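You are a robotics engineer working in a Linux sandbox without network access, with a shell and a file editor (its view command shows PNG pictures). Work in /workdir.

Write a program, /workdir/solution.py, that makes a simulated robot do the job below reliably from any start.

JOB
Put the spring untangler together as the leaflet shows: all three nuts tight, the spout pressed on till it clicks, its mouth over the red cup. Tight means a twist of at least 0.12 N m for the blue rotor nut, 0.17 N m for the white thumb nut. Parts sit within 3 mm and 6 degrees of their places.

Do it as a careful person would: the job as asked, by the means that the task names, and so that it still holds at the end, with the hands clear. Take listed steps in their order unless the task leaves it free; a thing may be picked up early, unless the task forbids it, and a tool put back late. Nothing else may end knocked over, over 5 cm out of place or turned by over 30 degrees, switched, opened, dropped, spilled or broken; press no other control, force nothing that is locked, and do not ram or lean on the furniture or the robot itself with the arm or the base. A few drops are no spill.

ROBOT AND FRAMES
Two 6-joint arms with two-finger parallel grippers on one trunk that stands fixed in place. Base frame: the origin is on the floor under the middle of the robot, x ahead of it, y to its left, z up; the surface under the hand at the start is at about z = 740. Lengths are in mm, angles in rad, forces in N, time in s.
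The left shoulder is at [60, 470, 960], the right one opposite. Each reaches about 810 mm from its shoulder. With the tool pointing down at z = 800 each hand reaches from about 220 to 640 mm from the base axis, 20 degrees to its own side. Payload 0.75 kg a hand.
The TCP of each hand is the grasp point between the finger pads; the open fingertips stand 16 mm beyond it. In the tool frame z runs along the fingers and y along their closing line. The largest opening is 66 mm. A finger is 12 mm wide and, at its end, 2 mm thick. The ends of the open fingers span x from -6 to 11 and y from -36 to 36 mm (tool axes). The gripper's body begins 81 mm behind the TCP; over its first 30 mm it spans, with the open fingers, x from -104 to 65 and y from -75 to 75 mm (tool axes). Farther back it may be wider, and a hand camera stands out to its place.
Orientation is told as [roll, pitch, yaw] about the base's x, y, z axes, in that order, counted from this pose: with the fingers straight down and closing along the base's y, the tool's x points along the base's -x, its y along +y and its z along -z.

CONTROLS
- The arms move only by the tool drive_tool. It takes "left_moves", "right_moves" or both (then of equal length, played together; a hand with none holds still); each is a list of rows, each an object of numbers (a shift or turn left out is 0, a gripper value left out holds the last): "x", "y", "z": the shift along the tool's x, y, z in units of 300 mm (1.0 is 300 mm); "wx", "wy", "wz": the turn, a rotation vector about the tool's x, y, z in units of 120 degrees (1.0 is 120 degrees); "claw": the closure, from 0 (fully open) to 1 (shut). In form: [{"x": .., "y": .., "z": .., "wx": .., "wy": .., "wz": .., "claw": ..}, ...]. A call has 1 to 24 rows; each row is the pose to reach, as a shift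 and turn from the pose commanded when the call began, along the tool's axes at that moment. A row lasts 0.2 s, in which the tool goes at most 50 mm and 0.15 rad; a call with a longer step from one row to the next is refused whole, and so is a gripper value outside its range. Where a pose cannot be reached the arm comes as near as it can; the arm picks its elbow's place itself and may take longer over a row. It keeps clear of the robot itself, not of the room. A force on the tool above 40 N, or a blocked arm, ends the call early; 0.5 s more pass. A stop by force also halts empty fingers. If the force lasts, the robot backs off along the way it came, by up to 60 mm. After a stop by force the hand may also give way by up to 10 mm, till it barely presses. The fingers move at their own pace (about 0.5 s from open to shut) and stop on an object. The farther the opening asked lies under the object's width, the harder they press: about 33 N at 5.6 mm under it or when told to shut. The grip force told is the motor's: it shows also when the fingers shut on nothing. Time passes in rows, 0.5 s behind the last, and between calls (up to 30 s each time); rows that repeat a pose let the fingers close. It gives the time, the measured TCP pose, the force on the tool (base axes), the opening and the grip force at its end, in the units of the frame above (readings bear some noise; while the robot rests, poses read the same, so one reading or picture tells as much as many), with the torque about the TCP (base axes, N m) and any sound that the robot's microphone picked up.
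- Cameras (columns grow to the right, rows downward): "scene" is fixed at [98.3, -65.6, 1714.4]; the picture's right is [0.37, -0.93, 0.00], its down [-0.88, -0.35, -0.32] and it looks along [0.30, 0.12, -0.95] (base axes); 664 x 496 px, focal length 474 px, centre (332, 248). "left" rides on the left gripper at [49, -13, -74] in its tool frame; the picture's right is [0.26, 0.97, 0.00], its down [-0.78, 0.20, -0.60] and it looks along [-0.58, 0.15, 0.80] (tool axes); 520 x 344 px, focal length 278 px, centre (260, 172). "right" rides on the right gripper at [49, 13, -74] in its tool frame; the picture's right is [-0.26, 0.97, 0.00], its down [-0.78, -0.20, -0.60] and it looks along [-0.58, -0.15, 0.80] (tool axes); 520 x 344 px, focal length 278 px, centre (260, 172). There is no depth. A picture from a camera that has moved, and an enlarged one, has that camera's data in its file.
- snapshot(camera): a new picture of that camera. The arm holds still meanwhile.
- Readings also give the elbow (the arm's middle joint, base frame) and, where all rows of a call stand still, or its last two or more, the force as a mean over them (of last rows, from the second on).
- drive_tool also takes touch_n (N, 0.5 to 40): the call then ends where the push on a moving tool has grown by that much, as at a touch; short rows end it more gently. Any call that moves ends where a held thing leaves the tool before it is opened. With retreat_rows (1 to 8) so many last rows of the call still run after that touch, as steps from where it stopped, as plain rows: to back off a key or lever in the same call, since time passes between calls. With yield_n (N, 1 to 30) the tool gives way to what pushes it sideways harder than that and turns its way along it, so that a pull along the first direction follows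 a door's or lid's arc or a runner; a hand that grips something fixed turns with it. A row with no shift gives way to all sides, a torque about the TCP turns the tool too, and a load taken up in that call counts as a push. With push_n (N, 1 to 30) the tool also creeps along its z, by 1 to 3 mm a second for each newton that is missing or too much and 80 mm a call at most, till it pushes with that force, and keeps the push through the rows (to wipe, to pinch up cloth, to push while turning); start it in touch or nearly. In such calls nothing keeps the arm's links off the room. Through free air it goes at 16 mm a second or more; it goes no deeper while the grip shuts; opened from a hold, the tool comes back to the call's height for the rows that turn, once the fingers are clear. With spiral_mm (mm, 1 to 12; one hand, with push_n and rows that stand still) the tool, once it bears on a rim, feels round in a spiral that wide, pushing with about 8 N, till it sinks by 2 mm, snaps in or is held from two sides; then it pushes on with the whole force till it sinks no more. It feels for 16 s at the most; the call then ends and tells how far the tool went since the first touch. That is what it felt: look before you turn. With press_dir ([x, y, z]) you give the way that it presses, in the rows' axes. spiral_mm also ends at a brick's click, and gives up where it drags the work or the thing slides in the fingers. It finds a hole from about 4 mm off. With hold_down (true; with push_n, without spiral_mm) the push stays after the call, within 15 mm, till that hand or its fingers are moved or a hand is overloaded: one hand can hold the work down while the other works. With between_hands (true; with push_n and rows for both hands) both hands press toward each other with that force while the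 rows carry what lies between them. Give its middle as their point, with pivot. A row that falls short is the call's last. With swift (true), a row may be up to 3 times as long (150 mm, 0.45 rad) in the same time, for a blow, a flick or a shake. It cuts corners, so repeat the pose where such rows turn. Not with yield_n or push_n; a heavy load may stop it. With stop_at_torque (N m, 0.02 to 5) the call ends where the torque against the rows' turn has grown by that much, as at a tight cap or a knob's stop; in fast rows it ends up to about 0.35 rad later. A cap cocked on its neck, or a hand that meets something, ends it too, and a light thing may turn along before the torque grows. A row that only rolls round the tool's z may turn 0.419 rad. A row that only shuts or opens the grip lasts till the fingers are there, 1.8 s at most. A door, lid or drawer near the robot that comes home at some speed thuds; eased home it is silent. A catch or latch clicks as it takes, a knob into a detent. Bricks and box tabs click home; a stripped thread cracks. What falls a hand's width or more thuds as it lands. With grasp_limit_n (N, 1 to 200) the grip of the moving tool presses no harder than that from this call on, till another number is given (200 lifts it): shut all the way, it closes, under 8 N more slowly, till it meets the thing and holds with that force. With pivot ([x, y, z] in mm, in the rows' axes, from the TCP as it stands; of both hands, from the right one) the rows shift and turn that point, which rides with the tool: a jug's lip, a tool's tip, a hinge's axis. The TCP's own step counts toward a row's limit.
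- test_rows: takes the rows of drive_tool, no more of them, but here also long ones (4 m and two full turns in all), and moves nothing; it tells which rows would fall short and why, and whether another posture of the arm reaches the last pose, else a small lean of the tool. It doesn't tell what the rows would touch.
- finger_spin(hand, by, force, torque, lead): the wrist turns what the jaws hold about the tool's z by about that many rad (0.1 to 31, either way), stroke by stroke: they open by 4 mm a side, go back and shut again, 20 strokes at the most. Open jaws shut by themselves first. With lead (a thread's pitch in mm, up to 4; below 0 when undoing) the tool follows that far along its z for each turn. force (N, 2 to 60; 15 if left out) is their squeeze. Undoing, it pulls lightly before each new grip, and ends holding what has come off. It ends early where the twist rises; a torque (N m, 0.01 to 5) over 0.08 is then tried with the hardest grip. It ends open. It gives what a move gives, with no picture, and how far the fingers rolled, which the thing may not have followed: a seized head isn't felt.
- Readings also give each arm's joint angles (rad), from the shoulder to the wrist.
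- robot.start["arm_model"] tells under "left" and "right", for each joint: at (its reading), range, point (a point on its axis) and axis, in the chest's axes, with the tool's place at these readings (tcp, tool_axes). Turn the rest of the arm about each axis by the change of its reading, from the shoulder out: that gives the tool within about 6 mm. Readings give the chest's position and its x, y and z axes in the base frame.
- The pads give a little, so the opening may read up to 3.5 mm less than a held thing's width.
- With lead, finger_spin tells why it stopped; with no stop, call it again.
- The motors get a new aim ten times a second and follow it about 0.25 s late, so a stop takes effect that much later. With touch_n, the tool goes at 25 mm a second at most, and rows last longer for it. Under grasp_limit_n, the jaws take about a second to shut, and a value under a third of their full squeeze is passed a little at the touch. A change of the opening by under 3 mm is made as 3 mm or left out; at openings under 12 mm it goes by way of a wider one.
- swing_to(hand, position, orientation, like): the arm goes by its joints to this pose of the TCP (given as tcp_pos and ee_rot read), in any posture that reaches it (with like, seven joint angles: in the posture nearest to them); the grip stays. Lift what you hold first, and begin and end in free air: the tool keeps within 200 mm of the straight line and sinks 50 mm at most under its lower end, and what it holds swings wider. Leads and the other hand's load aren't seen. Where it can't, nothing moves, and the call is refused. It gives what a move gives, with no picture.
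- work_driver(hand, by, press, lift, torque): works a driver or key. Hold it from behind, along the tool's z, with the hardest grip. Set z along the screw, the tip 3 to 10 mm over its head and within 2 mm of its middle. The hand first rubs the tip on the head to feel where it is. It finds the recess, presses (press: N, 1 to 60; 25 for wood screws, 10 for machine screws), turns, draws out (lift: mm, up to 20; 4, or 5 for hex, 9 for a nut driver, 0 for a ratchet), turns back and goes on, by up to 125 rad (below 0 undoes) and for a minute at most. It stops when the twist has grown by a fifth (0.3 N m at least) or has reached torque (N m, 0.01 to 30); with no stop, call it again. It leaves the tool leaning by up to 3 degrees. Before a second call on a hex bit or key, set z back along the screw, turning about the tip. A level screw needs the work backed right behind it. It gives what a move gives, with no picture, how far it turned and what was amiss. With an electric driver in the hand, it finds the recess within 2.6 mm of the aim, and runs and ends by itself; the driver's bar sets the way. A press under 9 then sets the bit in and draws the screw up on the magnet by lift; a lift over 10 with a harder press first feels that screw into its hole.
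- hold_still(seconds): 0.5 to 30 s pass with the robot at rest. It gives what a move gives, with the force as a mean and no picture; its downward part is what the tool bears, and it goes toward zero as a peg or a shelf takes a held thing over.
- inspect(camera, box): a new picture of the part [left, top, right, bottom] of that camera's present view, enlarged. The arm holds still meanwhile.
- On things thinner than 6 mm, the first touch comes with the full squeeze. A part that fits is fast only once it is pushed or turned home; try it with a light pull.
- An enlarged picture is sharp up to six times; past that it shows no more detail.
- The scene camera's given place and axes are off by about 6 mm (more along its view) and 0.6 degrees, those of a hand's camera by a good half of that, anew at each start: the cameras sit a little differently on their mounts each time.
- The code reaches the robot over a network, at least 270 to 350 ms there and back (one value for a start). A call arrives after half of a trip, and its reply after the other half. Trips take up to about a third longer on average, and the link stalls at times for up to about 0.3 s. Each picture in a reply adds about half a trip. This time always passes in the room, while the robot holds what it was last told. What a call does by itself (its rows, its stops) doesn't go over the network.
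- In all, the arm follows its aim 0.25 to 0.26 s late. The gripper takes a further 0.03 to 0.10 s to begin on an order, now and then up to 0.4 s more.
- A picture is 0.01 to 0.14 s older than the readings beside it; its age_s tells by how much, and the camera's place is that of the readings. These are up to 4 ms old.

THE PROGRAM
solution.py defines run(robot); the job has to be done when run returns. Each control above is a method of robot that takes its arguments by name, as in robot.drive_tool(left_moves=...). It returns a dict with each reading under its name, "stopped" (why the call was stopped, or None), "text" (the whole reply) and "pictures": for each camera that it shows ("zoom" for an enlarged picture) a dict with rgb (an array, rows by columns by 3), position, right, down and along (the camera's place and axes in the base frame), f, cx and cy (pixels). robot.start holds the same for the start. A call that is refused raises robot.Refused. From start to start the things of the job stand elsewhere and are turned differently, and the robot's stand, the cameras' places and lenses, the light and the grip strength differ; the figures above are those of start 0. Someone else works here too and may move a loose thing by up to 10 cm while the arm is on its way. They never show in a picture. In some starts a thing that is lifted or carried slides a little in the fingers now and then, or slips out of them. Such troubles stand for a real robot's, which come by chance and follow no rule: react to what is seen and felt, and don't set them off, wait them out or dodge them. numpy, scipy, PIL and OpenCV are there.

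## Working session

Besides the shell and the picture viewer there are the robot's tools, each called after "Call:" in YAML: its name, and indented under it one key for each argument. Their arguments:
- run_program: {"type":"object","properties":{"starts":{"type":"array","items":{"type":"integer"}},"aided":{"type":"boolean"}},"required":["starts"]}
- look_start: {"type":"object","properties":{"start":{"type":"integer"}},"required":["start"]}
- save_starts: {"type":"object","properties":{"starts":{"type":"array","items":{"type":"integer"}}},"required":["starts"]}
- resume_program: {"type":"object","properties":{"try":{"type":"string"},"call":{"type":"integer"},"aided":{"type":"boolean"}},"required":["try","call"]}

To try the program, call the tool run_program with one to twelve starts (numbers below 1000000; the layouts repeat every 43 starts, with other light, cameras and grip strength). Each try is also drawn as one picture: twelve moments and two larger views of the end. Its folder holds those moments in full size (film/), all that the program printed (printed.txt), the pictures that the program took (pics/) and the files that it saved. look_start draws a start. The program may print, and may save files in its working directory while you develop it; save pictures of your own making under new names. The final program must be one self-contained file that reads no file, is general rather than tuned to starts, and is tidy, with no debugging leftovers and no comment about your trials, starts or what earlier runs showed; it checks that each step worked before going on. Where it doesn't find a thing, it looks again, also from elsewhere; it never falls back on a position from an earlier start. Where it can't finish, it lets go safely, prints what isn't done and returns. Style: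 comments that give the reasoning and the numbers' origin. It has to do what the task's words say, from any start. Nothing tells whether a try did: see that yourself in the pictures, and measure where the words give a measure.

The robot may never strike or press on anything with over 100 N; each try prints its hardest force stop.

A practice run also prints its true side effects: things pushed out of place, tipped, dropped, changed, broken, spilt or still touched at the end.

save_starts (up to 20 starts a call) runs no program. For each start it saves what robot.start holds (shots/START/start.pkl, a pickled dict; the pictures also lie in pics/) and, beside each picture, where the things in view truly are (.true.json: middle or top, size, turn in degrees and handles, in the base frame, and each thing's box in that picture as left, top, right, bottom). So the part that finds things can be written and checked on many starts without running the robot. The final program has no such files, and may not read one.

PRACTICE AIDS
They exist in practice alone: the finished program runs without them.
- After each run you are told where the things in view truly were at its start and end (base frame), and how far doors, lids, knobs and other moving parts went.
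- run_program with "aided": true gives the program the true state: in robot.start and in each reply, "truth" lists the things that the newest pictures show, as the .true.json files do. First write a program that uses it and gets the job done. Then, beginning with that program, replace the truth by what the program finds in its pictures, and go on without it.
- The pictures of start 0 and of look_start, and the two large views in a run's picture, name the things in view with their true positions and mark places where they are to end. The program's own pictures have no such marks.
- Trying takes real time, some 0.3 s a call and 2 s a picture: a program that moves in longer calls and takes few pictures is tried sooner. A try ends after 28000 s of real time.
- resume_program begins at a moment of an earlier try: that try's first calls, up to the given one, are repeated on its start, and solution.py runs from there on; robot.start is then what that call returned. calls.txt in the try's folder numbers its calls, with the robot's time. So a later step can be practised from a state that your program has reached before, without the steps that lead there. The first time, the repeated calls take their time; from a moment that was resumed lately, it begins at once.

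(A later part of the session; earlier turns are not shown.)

```bash
cd /workdir && cat src/40_arm.py
```

```text
# ---------------------------------------------------------------------------------------- arms

# What is off about an arm: six joint zeros, the shoulder's pose and the camera's pose on the hand.
ERROR_SIZE = np.r_[np.array([0.7, 0.7, 0.7, 2, 2, 2]) * DEG, [2] * 3, [0.2 * DEG] * 3,
                   [4] * 3, [0.3 * DEG] * 3]
# How far a joint stays behind its aim after a short step, and how widely it lands round that.
STICKING = np.array([0.0025, 0.016, 0.005, 0.002, 0.003, 0.003])
SCATTER = np.array([0.0016, 0.0035, 0.004, 0.0016, 0.0035, 0.0025])
STIFFNESS = np.array([43, 265, 227, 10, 37, 10.4])    # of the joints, in N m to the radian
JOINT_SETS = np.array(list(product((False, True), repeat=6))[1:])


def sag(q):
    """The shoulder and the elbow hang below their aim in proportion to the hand's lever."""
    fore = FOREARM * np.sin(q[1] + q[2]) + 90 * np.sin(q[1] + q[2] + q[4] * np.cos(q[3]))
    return np.array([0, 0.011 * (fore + UPPER_ARM * np.sin(q[1] + CRANK)), 0.008 * fore, 0, 0, 0]) / 300


class Arm:
    """One arm. Poses are true ones, by the calibration; `q` and `aim` are in the motors' terms."""

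    def __init__(self, rig, hand):
        self.rig, self.hand = rig, hand
        self.errors = np.zeros(18)
        self.biases = [np.zeros(6)]                   # of the pose reading against the pictures'
        self.claw, self.holding = 0.0, None           # holding: (part, its pose in the tool frame)
        self.note(rig.robot.start)
        self.aim = self.q - sag(self.q)

    def note(self, reply):
        if self.hand + "_tcp_pos" not in reply:
            return
        at, rot, angles, self.opening, force, torque = (
            reply[f"{self.hand}_{key}"] for key in
            ("tcp_pos", "ee_rot", "joint angles", "opening", "contact_force", "ft_torque"))
        self.force, self.torque = np.array(force), np.array(torque)
        self.read = pose(at, Rotation.from_euler("xyz", rot).as_matrix() @ DOWN)
        # The pose reading is finer than the joint readings, which only pick the branch.
        angles, bias = np.delete(angles, 2), np.mean(self.biases, axis=0)
        q = backward(self.hand, pose(at + bias[:3], turn(bias[3:]) @ self.read[:3, :3]), angles)
        self.q = angles if q is None or abs(q - angles).max() > 0.02 else q

    def joints_in(self, picture):
        return backward(self.hand, picture.told @ inv(camera_mount(self.hand)), self.q)

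    def stand(self):
        at = pose(SHOULDER[self.hand])
        return at @ nudge(self.errors[6:12]) @ inv(at)

    def mount(self):
        return camera_mount(self.hand) @ nudge(self.errors[12:])

    def tool(self, q=None):
        return self.stand() @ forward(self.hand, (self.q if q is None else q) + self.errors[:6])

    def joints(self, T, like=None):
        """The joint readings at which the tool is truly at T, or None if that is out of range."""
        q = backward(self.hand, inv(self.stand()) @ T, like)
        if q is None:
            return None
        q = q - self.errors[:6]
        return q if (q > JOINT_LOW + 0.04).all() and (q < JOINT_HIGH - 0.04).all() else None

    def play(self, aims, claw=None, **options):
        """Sends joint aims as rows, 24 to a call. Returns the last reply."""
        self.claw = self.claw if claw is None else float(claw)
        for first in range(0, len(aims), 24):
            chunk, origin = aims[first:first + 24], forward(self.hand, self.aim)
            rows = [gap(origin, forward(self.hand, q)) / ([300] * 3 + [120 * DEG] * 3) for q in chunk]
            rows = [dict(zip(("x", "y", "z", "wx", "wy", "wz"), row.tolist())) for row in rows]
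            if claw is not None:
                rows = [dict(row, claw=self.claw) for row in rows]
            reply = self.rig.call("drive_tool", **{self.hand + "_moves": rows}, **options)
            self.aim = chunk[-1]
            if reply["stopped"]:
                self.forget_aim()
                break
        return reply

    def forget_aim(self):
        """After the robot has chosen an aim itself, all that is known is that it lies near."""
        self.aim = self.q - sag(self.q)

    def relax(self):
        """Takes the aim back to where the arm is, so that it stops pushing."""
        self.ease_to(self.q - sag(self.q))

    def bound_aim(self):
        """In free air no joint rests farther from its aim than its friction allows."""
        rest, room = self.q - sag(self.q), STICKING + 2.5 * SCATTER
        self.aim = np.clip(self.aim, rest - room, rest + room)

    def follow(self, path, speed=35.0, **options):
        """Runs through joint postures at about `speed` mm a row, easing in and out."""
        path = np.array([self.q, *path])
        poses = [forward(self.hand, q) for q in path]
        steps = np.array([gap(a, b) for a, b in zip(poses, poses[1:])])
        rows = np.maximum(np.linalg.norm(steps[:, :3], axis=1) / speed,
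                          np.linalg.norm(steps[:, 3:], axis=1) / min(0.11, speed / 250))
        rows = np.r_[0, np.cumsum(rows + 1e-6)]
        ease = np.minimum(np.arange(1, int(rows[-1]) + 4), 3.0)
        ease = np.cumsum(np.minimum(ease, ease[::-1]))
        path = np.array([np.interp(ease / ease[-1] * rows[-1], rows, joint) for joint in path.T]).T
        # Each joint's aim leads it by its friction, in the direction in which it is going.
        aims, lead = [], self.aim - self.q + sag(self.q)
        for before, q in zip([self.q, *path], path):
            going = np.minimum(abs(q - before) / 0.002, 1)
            lead = lead + going * (0.8 * STICKING * np.sign(q - before) - lead)
            aims.append(q - sag(q) + lead)
        return self.play(aims, **options)

    def straight(self, A, B, like):
        """Joint postures that take the tool along a straight line; None if one is out of range."""
        x, path = gap(A, B), []
        for t in np.linspace(0, 1, int(max(norm(x[:3]) / 15, norm(x[3:]) / 0.1)) + 2)[1:]:
            like = self.joints(A @ nudge(t * x), like)
            if like is None:
                return None
            path.append(like)
        return path

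    def slide(self, T, speed=15.0, **options):
        path = self.straight(self.tool(), T, self.q)
        if path is None:
            raise Trouble(f"the {self.hand} arm can't reach along that line")
        return self.follow(path, speed, **options)

    def home_in(self, T, point=(0, 0, 0), across=0.6, height=1.5, degrees=0.8, tries=25):
        """Trims until `point` of the tool is within these tolerances of where T has it.

        Every joint that moves lands at random within its SCATTER, so each try moves only the
        set of joints that promises the least error, and the others stay stuck where they are.
        """
        scale = 1 / np.array([across, across, height] + [degrees * DEG] * 3)
        lead = np.outer((-1, 1), STICKING)
        for _ in range(tries):
            now = self.tool()
            miss = scale * np.r_[apply(T, point) - apply(now, point),
                                 turn_of(T[:3, :3] @ now[:3, :3].T)]
            if max(norm(miss[:2]), abs(miss[2]), norm(miss[3:])) < 1:
                return True
            J = jacobian(self.hand, self.q + self.errors[:6])
            J[:3] += np.cross(J[3:].T, now[:3, :3] @ point).T
            J *= scale[:, None]
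            plans = []
            for moved in JOINT_SETS:
                step = np.zeros(6)
                step[moved] = np.linalg.lstsq(J[:, moved], miss, rcond=None)[0]
                plans.append((norm(miss - J @ step) ** 2 + 0.6 * norm(J * SCATTER * moved) ** 2,
                              step))
            step = min(plans, key=lambda plan: plan[0])[1]
            before, way, joints = self.q, (step > 0).astype(int), np.arange(6)
            aim = np.where(step != 0, before + step - sag(before) + lead[way, joints], self.aim)
            count = int(abs(step).max() / 0.02) + 1
            if self.play(list(np.linspace(self.aim, aim, count + 1)[1:]))["stopped"]:
                return False
            short = np.where(step != 0, before + step - self.q, 0)
            lead[way, joints] += 0.6 * short
            lead = np.clip(lead, -STICKING - 5 * SCATTER, STICKING + 5 * SCATTER)
        return False

    def dip(self, depth):
        """Lowers the tool by the shoulder alone, which keeps it best on its line, until it has
        sunk by `depth` or bears on something with about 3 N. Tells whether it got down."""
        lever, goal = -jacobian(self.hand, self.q)[2, 1], self.tool()[2, 3] - depth
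        aim, stalls = self.aim.copy(), 0
        aim[1] = max(aim[1], (self.q - sag(self.q) + 0.6 * STICKING)[1])
        while self.tool()[2, 3] > goal and stalls < 3:
            before, aim = self.tool()[2, 3], aim + [0, 2.5 / lever, 0, 0, 0, 0]
            if self.play([(self.aim + aim) / 2, aim])["stopped"]:
                return False
            stalls = stalls + 1 if before - self.tool()[2, 3] < 0.9 else 0
        return stalls < 3

    def pressing(self, q, force):
        """The aim at which the tool, stopped by something in posture q, presses straight down."""
        torque = -force * jacobian(self.hand, q)[2] / 1000
        return q - sag(q) + torque / STIFFNESS + STICKING * np.clip(torque, -1, 1)

    def ease_to(self, aim, **options):
        count = int(abs(aim - self.aim).max() / 0.012) + 1
        return self.play(list(np.linspace(self.aim, aim, count + 1)[1:]), **options)

    def open_to(self, opening, **options):
        return self.play([self.aim] * 2, claw=np.clip(1 - opening / WIDEST, 0, 1), **options)

    def roll_to(self, angle, opening=None, step=0.4, **options):
        """Turns the last joint alone, by `step` a row, after the fingers have had their time."""
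        aims = list(np.linspace(self.aim, np.r_[self.aim[:5], angle],
                                int(abs(angle - self.aim[5]) / step) + 2)[1:])
        if opening is None:
            return self.play(aims, **options)
        return self.play([self.aim] * 3 + aims, claw=1 - opening / WIDEST, **options)

    def twist(self):
        """The torque in N m with which the wrist turns clockwise, looking along the fingers."""
        return -float(self.torque @ self.read[:3, 2])


class Rig:
    """The robot with its cameras, and their calibration."""

    def __init__(self, robot):
        self.robot = robot
        self.arms = {hand: Arm(self, hand) for hand in HANDS}
        self.scene_error, self.clicks = np.zeros(6), 0
        # Until it has seen the table, a camera is taken to have no cast.
        self.greens = {camera: np.array([-0.24, -0.17, 4.5]) for camera in ("scene", *HANDS)}
        self.lenses = {}
        for camera, data in robot.start["pictures"].items():
            self.lenses[camera] = self.develop(camera, data)

    def call(self, name, **arguments):
        try:
            reply = getattr(self.robot, name)(**arguments)
        except self.robot.Refused as refusal:
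            raise Trouble(f"{name} was refused: {refusal}") from None
        for arm in self.arms.values():
            arm.note(reply)
        self.clicks += "click" in reply["text"].lower()
        return reply

    def develop(self, camera, data):
        # Each picture has its own exposure, so the table in it is the better measure of its light.
        green, share = table_colour(data["rgb"])
        if share > 0.1:
            self.greens[camera] = green
        green = self.greens[camera]
        picture = Picture(data, green, camera)
        if camera in self.arms:
            arm = self.arms[camera]
            picture.q, picture.opening = arm.joints_in(picture), round(arm.opening, 1)
            told = picture.told @ inv(camera_mount(camera))
            arm.biases.append(np.r_[told[:3, 3] - arm.read[:3, 3],
                                    turn_of(told[:3, :3] @ arm.read[:3, :3].T)])
        self.place(picture)
        return picture

    def place(self, picture):
        """Gives a picture its camera's calibrated pose."""
        if picture.camera in self.arms:
            arm = self.arms[picture.camera]
            picture.pose = arm.tool(picture.q) @ arm.mount()
            picture.blinds = [(fingers_shape(picture.opening), inv(arm.mount()))]
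        else:
            picture.pose = picture.told @ nudge(self.scene_error)

    def snapshot(self, camera):
        return self.develop(camera, self.call("snapshot", camera=camera)["pictures"][camera])

    def close_up(self, camera, points, margin):
        """An enlarged picture of these points and `margin` mm round them; None if out of view."""
        lens = self.lenses[camera]
        arm = self.arms.get(camera)
        at = arm.tool() @ arm.mount() if arm else lens.told @ nudge(self.scene_error)
        seen = apply(inv(at), np.reshape(points, (-1, 3)))
        uv = lens.pixels(seen[seen[:, 2] > 20])
        if not lens.inside(uv).any():
            return None
        room = margin * lens.f / np.median(seen[:, 2].clip(20))
        low, high = np.maximum(uv.min(0) - room, 0), np.minimum(uv.max(0) + room, lens.size)
        half = lens.size / 2 * np.clip(((high - low) / lens.size).max(), 1 / 6, 1)
        if half[0] > 0.45 * lens.size[0]:
            return self.snapshot(camera)
        middle = np.clip((low + high) / 2, half, lens.size - half)
        box = [int(v) for v in (*(middle - half), *(middle + half))]
        return self.develop(camera, self.call("inspect", camera=camera, box=box)["pictures"]["zoom"])

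    def calibrate(self, base_views, finger_views, base):
        """Fits the errors of both arms and of the scene camera, and the base's pose, to views of
        the base and of the fingers. A view is (picture, pose in its camera's frame, information).
        """
        size = np.r_[ERROR_SIZE, ERROR_SIZE, [5, 5, 8], [0.6 * DEG] * 3,
                     [30, 30, 0.5], np.array([0.15, 0.15, 10]) * DEG]
        # No view counts as better than the arm's own model is: 0.2 mm and 0.08 degrees.
        roots = [np.linalg.cholesky(np.linalg.inv(np.linalg.inv(information + 1e-6 * np.eye(6))
                                                  + spread(0.2, 0.08))).T
                 for *_, information in base_views + finger_views]

        def misses(x):
            errors = x * size
            self.arms["left"].errors, self.arms["right"].errors = errors[:18], errors[18:36]
            self.scene_error, B = errors[36:42], base @ nudge(errors[42:])
            for picture, *_ in base_views:
                self.place(picture)
            gaps = [gap(picture.pose @ seen, B) for picture, seen, _ in base_views]
            gaps += [gap(self.arms[picture.camera].mount() @ seen, np.eye(4))
                     for picture, seen, _ in finger_views]
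            gaps = np.array([root @ g for root, g in zip(roots, gaps)])
            return gaps, np.linalg.norm(gaps, axis=1, keepdims=True)

        x, trust = np.zeros(48), 1.0
        for _ in range(3):                            # a view that disagrees loses its say
            x = least_squares(lambda x: np.r_[(misses(x)[0] * trust).ravel(), x], x, method="lm",
                              ftol=1e-3).x
            trust = 1 / np.hypot(1, misses(x)[1] / 5)
        return base @ nudge((x * size)[42:]), misses(x)[1].ravel()
```

```bash
cd /workdir && cat src/60_bench.py src/65_hands.py
```

```text
# ------------------------------------------------------------------------- moving and looking

PARKED = {hand: pose((250, -400 * MIRROR[hand], 1100), DOWN) for hand in HANDS}
# The table within the arms' reach, in cells that one enlarged picture shows sharply enough.
CELLS = [np.array([(x + dx, y + dy, TABLE) for dx, dy in product((0, 160), (0, 190))])
         for x, y in product(range(190, 660, 160), range(-370, 380, 190))]
LOOKOUTS = [np.array([x, y, TABLE]) for y, x in product((30, 240, -200), (530, 320))]


def log(*words):
    print(*words, flush=True)


class Bench:
    """What is known of the table, how the arms move over it, and how things are found on it."""

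    def __init__(self, robot):
        self.rig = Rig(robot)
        self.arms = self.rig.arms
        self.base, self.board, self.parts = Part("base"), Part("board"), make_parts()
        self.clutter = Clutter()
        self.clutter.carve(self.rig.lenses["scene"])
        self.reserved = np.zeros((0, 3))              # table that has to stay free for the base
        self.rng, self.calibrated = np.random.default_rng(0), False

    # What stands where.

    def holder(self, part):
        return next((a for a in self.arms.values() if a.holding and a.holding[0] is part), None)

    def other(self, arm):
        return next(a for a in self.arms.values() if a is not arm)

    def loose(self):
        return [p for p in self.parts if not p.fitted and p.T is not None and not self.holder(p)]

    def body(self, part):
        """A part's shape; for the base, together with all that has been fitted to it."""
        return alone(part.name) + [(p.shape, raised(p.place, p.height)) for p in self.parts
                                   if p.fitted and part is self.base]

    def things(self, without=()):
        """(part, pose) of all that has a model and isn't in a hand."""
        things = [(p, p.T) for p in (self.base, self.board, *self.loose()) if p.T is not None]
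        if self.base not in without:
            things += [(p, self.base.T @ raised(p.place, p.height)) for p in self.parts if p.fitted]
        return [(p, T) for p, T in things if p not in without]

    def room(self, without=(), extra=()):
        return Room(self.clutter.points(), PLATFORM, *extra,
                    *(apply(T, skin(p.name)) for p, T in self.things(without)))

    def load(self, arm):
        """The gripper's points and those of what it holds."""
        cloud = gripper(round(arm.opening))
        if arm.holding:
            part, H = arm.holding
            points = apply(H, skin(part.name)[::5])
            cloud = np.vstack([cloud, np.c_[points, np.ones(len(points))]])
        return cloud

    # Moving.

    def checked(self, arm, reply):
        if arm.holding:
            self.feel_held(arm)
        if reply["stopped"]:
            raise Trouble(f"the {arm.hand} arm was stopped: {reply['stopped']}")

    def feel_held(self, arm):
        """The fingers close up when a thing leaves them."""
        part = arm.holding[0]
        if arm.opening < max(0.8, 0.4 * part.hold.width):
            arm.holding, part.T = None, None
            arm.open_to(30, grasp_limit_n=200)
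            raise Trouble(f"the {part.name} has slipped out of the fingers")

    def travel(self, arm, T):
        other, parking = self.other(arm), T is PARKED[arm.hand]
        if not parking and not other.holding:
            self.park(other)
        goal = arm.joints(T)
        if goal is None:
            raise Trouble(f"the {arm.hand} arm can't reach there")
        room = self.room(extra=[apply(other.tool(), self.load(other)[:, :3])])
        path, short = route(arm, goal, room, self.load(arm))
        if short > 9 and not parking:
            raise Trouble(f"the {arm.hand} arm has no clear way")
        self.checked(arm, arm.follow(path, speed=26.0 if arm.holding or short > 9 else 36.0))
        arm.bound_aim()

    def park(self, arm):
        if norm(gap(arm.tool(), PARKED[arm.hand])[:3]) > 60:
            self.travel(arm, PARKED[arm.hand])

    def slide(self, arm, T, speed=12.0):
        self.checked(arm, arm.slide(T, speed))

    def lower(self, arm, T):
        """Goes down to T in short stages, or until the hand stops following.

        The joints are soft, so an aim a few mm beyond a contact presses with a few newtons.
        """
        stalls = 0
        for _ in range(14):
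            left = (arm.tool() - T)[2, 3]
            if left < 0.5 or stalls == 2:
                break
            self.slide(arm, raised(T, left - min(7.0, left + 2) - 2 * stalls), speed=3.0)
            stalls = stalls + 1 if left - (arm.tool() - T)[2, 3] < 0.8 else 0

    def viewpoints(self, arm, target, count):
        """Postures high over the table from which the target shows just beyond the fingers."""
        mount, room, found = camera_mount(arm.hand), self.room(), []
        ray = mount[:3, :3] @ unit((0, -0.22, 1))
        for _ in range(20000):
            eye = self.rng.uniform((240, -330, 1030), (560, 330, 1160))
            R, sight = rz(self.rng.uniform(-PI, PI)) @ DOWN, unit(target - eye)
            R = turn(unit(np.cross(R @ ray, sight)) * np.arccos(R @ ray @ sight)) @ R
            T = pose(eye - R @ mount[:3, 3], R)
            cost, q = strain(arm, T)
            if cost < 6 and T[2, 3] > 970 and room.clearance(T, self.load(arm), 45) > 40:
                found.append(q)
                if len(found) == count:
                    return np.array(found)
        raise Trouble(f"the {arm.hand} arm has nowhere to look from")

    def look_from_above(self, arm, target):
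        """Each time from a new place: the nearest to the target of a few."""
        tools = [arm.tool(q) for q in self.viewpoints(arm, target, 4)]
        self.travel(arm, min(tools, key=lambda T: norm(T[:3, 3] - target)))

    # Looking at a thing that is believed to be somewhere.

    def close_view(self, camera, part, T, cov, margin):
        """A new close-up and the part fitted to it."""
        picture = self.rig.close_up(camera, apply(T, skin(part.name)[::20]), margin)
        if picture is None:
            return None, Fit(T, np.zeros((6, 6)), 0.0, 0.0, 0)
        others = [(p.shape, A) for p, A in self.things([part]) if norm((A - T)[:3, 3]) < 200]
        for arm in self.arms.values():
            if arm.holding and arm.holding[0] is not part:
                others.append((arm.holding[0].shape, arm.tool() @ arm.holding[1]))
            if arm.holding and arm.hand != camera:
                others.append((fingers_shape(round(arm.opening)), arm.tool()))
        return picture, fit([picture], self.body(part), T, cov, others)

    def look_at(self, arm, part, shift):
        """Brings a loose part's pose up to date."""
        if part is self.base:
            return self.check_base(arm, shift)
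        for cov, margin in ((resting(part, part.T, shift), 6 + 2 * shift),
                            (resting(part, part.T, 9, height=7, tilt=5), 30)):
            found = self.close_view(arm.hand, part, part.T, cov, margin)[1]
            if convincing(part.name, found):
                part.T = levelled(part.name, found.T)
                return
        part.T = None
        raise Trouble(f"the {part.name} isn't where it was")

    def look_at_base(self, arm, shift):
        cov = spread([shift, shift, 0.4], [0.1, 0.1, 0.7 * shift])
        found = self.close_view(arm.hand, self.base, self.base.T, cov, 3 * shift)[1]
        if found.edges > 0.48 and found.count > 60:
            self.base.T = pose(found.T[:3, 3] + 90 * (found.T[:3, 2] - UP), rz(yaw_of(found.T)))
            return shift < 1.5 or self.look_at_base(arm, 0.7)
        return False

    def check_base(self, arm, shift):
        """Brings the base's pose up to date; if it doesn't show from here, the hand goes up."""
        if self.look_at_base(arm, shift):
            return
        for k in range(4):
            if k == 2 and self.search([self.base]):
                break
            self.look_from_above(arm, apply(self.base.T, (34, 0, 90)))
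            if self.look_at_base(arm, 7.0):
                return
        raise Trouble("the base is nowhere to be seen")

    def measure_held(self, arm):
        """Finds how the part really lies in the fingers; tells whether it showed."""
        self.feel_held(arm)
        part, H = arm.holding
        T, pads = arm.tool() @ H, arm.tool() @ pose((PAD_X, 0, 10))
        # It can slide and turn between the pads far more than across them.
        for shift, degrees in (((1.2, 0.5, 1.2), (2, 3, 2)), ((4, 1, 4), (5, 14, 6))):
            cov = spinless(part, seen_from(pads, T, shift, degrees))
            picture, found = self.close_view(arm.hand, part, T, cov, 8 + 3 * shift[0])
            if found.count >= 20 and found.edges > 0.45:
                arm.holding = part, inv(arm.tool(picture.q)) @ found.T
                return True
        return False

    # Searching the table.

    def grounded(self, part, T, eye):
        """One view tells little of distance: T is moved along the line of sight until the thing
        rests on the table, the peg board or the base's plate."""
        points = apply(T, skin(part.name))
        floor = np.full(len(points), TABLE)
        for slab, top in ((self.board, 12), (self.base, 10)):
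            if slab.T is not None and part in self.parts:
                normals, limits, _ = slab.shape.blocks[0]
                below = apply(inv(slab.T), points) * (1, 1, 0) + 5 * UP
                floor[(below @ normals.T < limits - 3).all(1)] = TABLE + top
        ray = eye - middle_of(part.name, T)
        return pose(ray / ray[2] * (floor - points[:, 2]).max()) @ T

    def identify(self, camera, part, guesses):
        """Tries the best guesses for each resting attitude on close-ups; the winner or None."""
        name, size, tried, best = part.name, size_of(part.name), [], (0.72, None)
        alike = Room(*(apply(T, skin(p.name)) for p, T in self.things([part])
                       if colour_of(p.name) == colour_of(name) and p in self.parts))
        guesses = sorted(guesses, key=lambda guess: -guess[0])
        for merit, rest, T in guesses:
            middle, near = middle_of(name, T), [at for k, at in tried if k == rest]
            if (merit < 0.55 * guesses[0][0] or len(near) == (2 if rest else 4)
                    or any(norm(middle - at) < size for at in near)
                    or alike.tree.query(middle)[0] < 8.5):
                continue
            tried.append((rest, middle))
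            cov = resting(part, T, 2 + 0.06 * size, height=3, tilt=14 if name == "spout" else 1)
            picture, found = self.close_view(camera, part, T, cov, 14)
            if name == "spout":                       # its outline changes as it tilts
                picture, found = self.close_view(camera, part, found.T, 0.4 * cov, 14)
            if convincing(name, found):
                # Upside down, a thing shows only some of the same edges, and those fit as well.
                merit = found.merit + 0.12 * (rest == 0) - 0.6 * spill(picture, name, found.T)
                if merit > best[0]:
                    best = merit, self.grounded(part, levelled(name, found.T), picture.pose[:3, 3])
        return best[1]

    def search(self, parts):
        """Looks for things all over the table, with the scene camera and then with the hands'
        from one place after another. Returns those that it doesn't find."""
        # What may lie on top of others, or carry them, comes first.
        missing = sorted(parts, key=lambda part: part.name not in ("base", "board", "spout"))
        for target in [None, *LOOKOUTS]:
            if not missing:
                break
            if target is None:
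                camera, cells = "scene", CELLS
                for arm in self.arms.values():
                    self.park(arm)
            else:
                arm = self.arms[HANDS[int(target[1] < 0)]]
                arm = self.other(arm) if arm.holding else arm
                camera, cells = arm.hand, [c for c in CELLS if norm(c.mean(0) - target) < 240]
                self.look_from_above(arm, target)
                arm.open_to(WIDEST)
            guesses = {part.name: [] for part in missing}
            for cell in cells:
                picture = self.rig.close_up(camera, np.vstack([cell, cell + 50 * UP]), 30)
                if picture is not None:
                    self.clutter.carve(picture)
                    for name, part in {part.name: part for part in missing}.items():
                        guesses[name] += scan(picture, name, self.body(part), cell)
            for part in missing[:]:
                T = self.identify(camera, part, guesses[part.name])
                if T is not None:
                    part.T = T
                    self.clutter.explain(apply(T, skin(part.name)))
                    missing.remove(part)
        return missing

    # Calibration.

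    def base_view(self, picture, shift, degrees):
        """The base as a camera that may be this far off shows it, first wide, then enlarged."""
        B = self.base.T
        cov = seen_from(picture.pose, B, shift, degrees) + spread((10, 10, 3), (0.5, 0.5, 2))
        found = fit([picture], alone("base"), B, cov)
        picture.cache.clear()
        if found.edges > 0.45:
            picture = self.rig.close_up(picture.camera, apply(found.T, skin("base")[::50]), 10)
            found = fit([picture], alone("base"), found.T,
                        np.linalg.inv(0.1 * found.information + np.linalg.inv(cov)))
            picture.cache.clear()
            if found.edges > 0.58:
                return [(picture, inv(picture.pose) @ found.T, found.information)]
        return []

    def finger_view(self, arm, picture):
        tool, blinds, picture.blinds = arm.tool(picture.q), picture.blinds, []
        found = fit([picture], [(fingers_shape(picture.opening), np.eye(4))], tool,
                    seen_from(picture.pose, tool, 4, 0.3) + spread(0.01, 0.01))
        picture.blinds = blinds
        return [(picture, inv(picture.pose) @ found.T, found.information)] * (found.edges > 0.85)

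    def calibrate(self):
        """Each hand camera looks at the base from eight sides, and at its own fingers."""
        if self.search([self.base]):
            raise Trouble("the base is nowhere to be seen")
        scene_views, base_views, finger_views, wide = [], [], [], []
        for arm in self.arms.values():
            postures = self.viewpoints(arm, apply(self.base.T, (34, 0, 70)), 120)
            scaled, chosen, views = postures / postures.std(0), [0], []
            while len(chosen) < 8:                    # as unlike as can be
                apart = np.linalg.norm(scaled[:, None] - scaled[chosen], axis=2).min(1)
                chosen.append(apart.argmax())
            for k, q in enumerate(sorted(postures[chosen], key=lambda q: q[5])):
                # An arm may be in the scene camera's way, so it tries until it has a good view.
                scene_views = scene_views or self.base_view(self.rig.snapshot("scene"), 6, 0.6)
                self.travel(arm, arm.tool(q))
                arm.open_to((WIDEST, 48)[k % 2])
                wide.append(self.rig.snapshot(arm.hand))
                finger_views += self.finger_view(arm, wide[-1])
                views += self.base_view(wide[-1], 8, 2.5)
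            if len(views) < 6:
                raise Trouble(f"the {arm.hand} camera doesn't make out the base")
            base_views += views
        self.base.T, misses = self.rig.calibrate(scene_views + base_views, finger_views, self.base.T)
        log(f"calibrated on {len(scene_views)} + {len(base_views)} + {len(finger_views)} views, "
            f"which miss by {np.median(misses):.1f} to {misses.max():.1f} standard deviations")
        if np.quantile(misses, 0.8) > 6:
            raise Trouble("the views of the base disagree")
        self.clutter, self.calibrated = Clutter(), True
        for picture in wide:
            self.rig.place(picture)
            self.clutter.carve(picture)
            picture.cache.clear()
        self.clutter.carve(self.rig.snapshot("scene"))
        self.clutter.explain(apply(self.base.T, skin("base")))


# -------------------------------------------------------------------------- handling the parts

HOVER = 55.0                                          # how far before a grip the hand looks


class Grip:
    """A hold, turned about the part's axis, for one arm: G is the tool in the part's frame."""

    def __init__(self, cost, arm, hold, G):
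        self.cost, self.arm, self.hold, self.G = cost, arm, hold, G


@lru_cache(maxsize=None)
def usable_holds(name):
    """The holds at which the open gripper clears the part itself, also on the way in."""
    room = Room(skin(name))
    return [hold for hold in HOLDS[name]
            if all(room.clearance(backed(hold.G, d), gripper(hold.opening)) > 1.5
                   for d in (0, 12, 30))]


def lies_on(upper, lower):
    """Whether one loose part reaches over another."""
    above, below = (apply(part.T, skin(part.name)) for part in (upper, lower))
    over = cKDTree(below[:, :2]).query(above[:, :2])[0] < 1.5
    under = cKDTree(above[:, :2]).query(below[:, :2])[0] < 1.5
    return over.sum() > 40 and above[over, 2].mean() > below[under, 2].mean() + 3


class Hands(Bench):
    """Picking things up, setting them down and passing them from hand to hand."""

    def grips(self, part, T, room, holds=None, turns=None, lift=45.0, arms=None):
        """The best way for each arm and hold to have the part at T, cheapest first."""
        grips = []
        for arm, hold in product(arms or self.arms.values(), holds or usable_holds(part.name)):
            tools = [(strain(arm, T @ S @ hold.G)[0], T @ S @ hold.G) for S in turns or part.same
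                     if (T @ S @ hold.G)[2, 2] < -0.5]
            best, cloud = (np.inf, None), gripper(hold.opening)
            for cost, tool in sorted(tools, key=lambda t: t[0]):
                if cost >= best[0]:
                    break
                ways = [backed(tool, HOVER), raised(tool, lift)]
                cost = max(cost, *(strain(arm, way)[0] for way in ways))
                if cost >= best[0] or above_table(tool, cloud) < 1.2:
                    continue
                clear = room.clearance(tool, cloud)
                for way in [backed(tool, 20), raised(tool, 20), *ways]:
                    clear = min(clear, room.clearance(way, cloud)) if clear > 2.5 else clear
                if clear > 2.5:
                    best = min(best, (cost + (7 / clear) ** 2, tool), key=lambda t: t[0])
            if best[1] is not None:
                grips.append(Grip(best[0] + hold.cost, arm, hold, inv(T) @ best[1]))
        return sorted(grips, key=lambda grip: grip.cost)

    def carried(self, part, grip, T, room, turns, lift):
        """The best of T's turns for a part that is held with this grip; None if none will do."""
        grips = self.grips(part, T, room, [grip.hold.slid(grip.G)], turns, lift, [grip.arm])
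        return T @ grips[0].G @ inv(grip.G) if grips else None

    def grip_of(self, arm):
        part, H = arm.holding
        return Grip(0.0, arm, part.hold, inv(H))

    # Picking up and setting down.

    def reach_for(self, part, grip):
        """Puts the open fingers round a thing, looking at it twice on the way."""
        arm, hold = grip.arm, grip.hold
        wide = self.room().clearance(backed(part.T @ grip.G, HOVER), gripper(WIDEST)) > 6
        opening = WIDEST if wide else hold.opening
        arm.open_to(min(opening, max(arm.opening, hold.opening)), grasp_limit_n=200)
        self.travel(arm, backed(part.T @ grip.G, HOVER))
        if abs(arm.opening - opening) > 2:
            arm.open_to(opening)
        self.clutter.carve(self.rig.snapshot(arm.hand))
        self.look_at(arm, part, 4.0)
        if min(self.room([part]).clearance(part.T @ grip.G, gripper(hold.opening)) - 1.0,
               above_table(part.T @ grip.G, gripper(hold.opening))) < 0:
            raise Trouble(f"there is no room for the fingers at the {part.name}")
        arm.open_to(hold.opening)
        if norm(gap(arm.tool(), backed(part.T @ grip.G, HOVER))[:3]) > 25:
            self.travel(arm, backed(part.T @ grip.G, HOVER))
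        self.slide(arm, backed(part.T @ grip.G, 22))
        arm.home_in(backed(part.T @ grip.G, 22), across=1.5, height=4, degrees=1.5)
        self.look_at(arm, part, 1.0)
        if norm(gap(arm.tool(), backed(part.T @ grip.G, 22))[:3]) > 20:
            raise Trouble(f"the hand has lost its way to the {part.name}")
        self.slide(arm, backed(part.T @ grip.G, 2), speed=5.0)
        arm.home_in(part.T @ grip.G, (0, 0, 10), across=0.9 if "nut" in part.name else 1.2,
                    height=1.2, degrees=1.2)

    def close(self, arm, part, hold):
        arm.open_to(0, grasp_limit_n=GRIP_LIMIT.get(part.name, 200))
        # The pads give, so the opening reads up to 3.5 mm less than the width.
        if not max(0.8, hold.width - 5) < arm.opening < hold.width + 3:
            arm.open_to(hold.opening, grasp_limit_n=200)
            self.back_off(arm)
            raise Trouble(f"the fingers didn't close on the {part.name} as they should")

    def pick_up(self, part, grip):
        """From the table or out of the other hand."""
        arm, giver = grip.arm, self.holder(part)
        self.reach_for(part, grip)
        self.close(arm, part, grip.hold)
        H = inv(arm.tool()) @ part.T
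        H[1, 3] -= apply(H @ grip.G, (0, 0, 10))[1]                    # closing has centred it
        if giver:
            self.let_go(giver)
        arm.holding, part.hold = (part, H), grip.hold
        if giver:
            self.back_off(giver)
        else:
            self.slide(arm, raised(arm.tool(), 40), speed=8.0)
        self.measure_held(arm)

    def let_go(self, arm):
        part, H = arm.holding
        part.T, arm.holding = arm.tool() @ H, None
        arm.open_to(part.hold.opening, grasp_limit_n=200)

    def back_off(self, arm):
        self.slide(arm, backed(arm.tool(), 20), speed=5.0)
        if arm.joints(backed(arm.tool(), HOVER - 20)) is not None:
            self.slide(arm, backed(arm.tool(), HOVER - 20))

    def set_down(self, arm, T):
        part = arm.holding[0]
        self.travel(arm, raised(T, 30) @ inv(arm.holding[1]))
        self.measure_held(arm)
        self.slide(arm, raised(T, 5) @ inv(arm.holding[1]), speed=6.0)
        arm.home_in(raised(T, 4) @ inv(arm.holding[1]), across=3, height=3, degrees=1.5)
        self.lower(arm, T @ inv(arm.holding[1]))
        self.let_go(arm)
        part.T = levelled(part.name, part.T)
        self.back_off(arm)
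        self.look_at(arm, part, 3.0)

    # Moving parts about on the table.

    def spot(self, part, grip, takers):
        """A free place to which this grip can take a part, and where one of the takers (if any
        are named) can get at it. A part that has fallen over is set upright on the way."""
        name, room = part.name, self.room([part])
        taken = np.vstack([room.tree.data, self.reserved])
        free = self.clutter.depth(self.clutter.levels > 0)[::3, ::3].ravel()
        xy = self.clutter.xy[::3, ::3].reshape(-1, 2)
        size = max(np.ptp(skin(name)[:, :2], axis=0)) / 2
        space = np.min([cKDTree(taken[:, :2]).query(xy)[0], free + 15,
                        cKDTree(taken[taken[:, 2] > TABLE + 60, :2]).query(xy)[0] - 15], 0) - size
        far, stretch = (np.min([np.linalg.norm(xy - SHOULDER[a.hand][:2], axis=1) for a in arms], 0)
                        for arms in (takers or [grip.arm], [grip.arm]))
        cost = ((30 / space.clip(1)) ** 2 + ((far - 520).clip(0) / 35) ** 2
                + ((stretch - 520).clip(0) / 70) ** 2 + ((260 - xy[:, 0]).clip(0) / 20) ** 2
                + np.linalg.norm(xy - part.T[:2, 3], axis=1) / 500)
        # Failing all else, it is let go just as it hangs in the hand.
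        for rest in RESTS[name] + [laid(name, part.T)] * (not takers):
            usual = rest is RESTS[name][0] and name != "spout"
            holds = [hold for hold in usable_holds(name) if hold.fits == usual]
            turns = [inv(rest) @ S @ rest @ own for S in ROUND
                     for own in (part.same[::2] if abs(rest[2, 2]) < 0.99 else ROUND[:1])]
            tried = []
            for k in np.argsort(cost):
                if len(tried) == 14 or space[k] < 10:
                    break
                if all(norm(xy[k] - at) > 28 for at in tried):
                    tried.append(xy[k])
                    T = self.carried(part, grip, flat(*xy[k]) @ rest, room, turns, 30)
                    if T is not None and (not takers or self.grips(part, T, room, holds, arms=takers)):
                        return T
        return None

    def shift(self, part, takers):
        """Moves a loose part to a free spot, if possible one where a taker can get at it.
        Tells whether there was a way."""
        self.uncover(part)
        for grip in self.grips(part, part.T, self.room([part]))[:8]:
            if self.spot(part, grip, takers) is not None:
                log(f"  moving the {part.name} with the {grip.arm.hand} hand")
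                self.pick_up(part, grip)
                self.put_away(grip.arm, takers)
                return True
        return False

    def put_away(self, arm, takers):
        part, H = arm.holding
        part.T = arm.tool() @ H
        for wanted in (takers, []):
            T = self.spot(part, self.grip_of(arm), wanted)
            if T is not None:
                return self.set_down(arm, T)
        raise Trouble(f"there is nowhere to set the {part.name} down")

    def takers(self, part, B=None):
        """The arm that is to take a part from the table when the base stands at B."""
        at = apply(self.base.T if B is None else B, part.place[:3, 3])
        arm = min(self.arms.values(), key=lambda arm: norm((at - SHOULDER[arm.hand])[:2]))
        return [self.other(arm) if part.name == "spout" else arm]

    def clear_away(self, part, B=None):
        return self.shift(part, self.takers(part, B)) or self.shift(part, [])

    def uncover(self, part):
        for other in self.loose():
            if other is not part and lies_on(other, part) and not self.clear_away(other):
                raise Trouble(f"the {other.name} can't be taken off the {part.name}")

    def make_room(self, part):
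        """Moves a neighbour without which the part could be gripped."""
        for other in sorted(self.loose(), key=lambda p: norm((p.T - part.T)[:3, 3]))[1:4]:
            if self.grips(part, part.T, self.room([part, other])) and self.clear_away(other):
                return True
        return False

    # From hand to hand.

    def meeting(self, given, placings):
        """The other hand's best grip on a part that is held with `given`, and the part's pose in
        the air for that; None if the two hands would be in each other's way."""
        giver, best = given.arm, (np.inf, None, None)
        there = Room(*(apply(backed(given.G, d), gripper(given.hold.opening)[:, :3]) for d in (0, 25)))
        for grip in placings:
            clear = min(there.clearance(backed(grip.G, d), gripper(grip.hold.opening))
                        for d in (0, 25, HOVER))
            if grip.arm is giver or clear < 4:
                continue
            # The hands lean toward each other alike, each from its own side.
            down = unit(given.G[:3, 2] + grip.G[:3, 2])
            across = unit(given.G[:3, 2] - grip.G[:3, 2]) * MIRROR[giver.hand]
            R = np.array([np.cross(down, across), across, -down])
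            for _ in range(60):
                T = pose(self.rng.uniform((280, -70, 1000), (420, 70, 1070)),
                         turn(self.rng.normal(size=3) * (0.15, 0.3, 0.5)) @ R)
                cost = (grip.cost + (10 / clear) ** 2 + 0.25 * sum(
                    strain(g.arm, backed(T @ g.G, d))[0] for g in (given, grip) for d in (0, HOVER)))
                if cost < best[0]:
                    best = cost, grip, T
        return best

    def hand_over(self, part, giver, placings):
        _, grip, T = self.meeting(self.grip_of(giver), placings)
        if grip is None:
            return self.put_away(giver, self.takers(part))
        log(f"  passing the {part.name} to the {grip.arm.hand} hand")
        self.travel(giver, T @ inv(giver.holding[1]))
        self.measure_held(giver)
        part.T = giver.tool() @ giver.holding[1]
        self.pick_up(part, grip)
```

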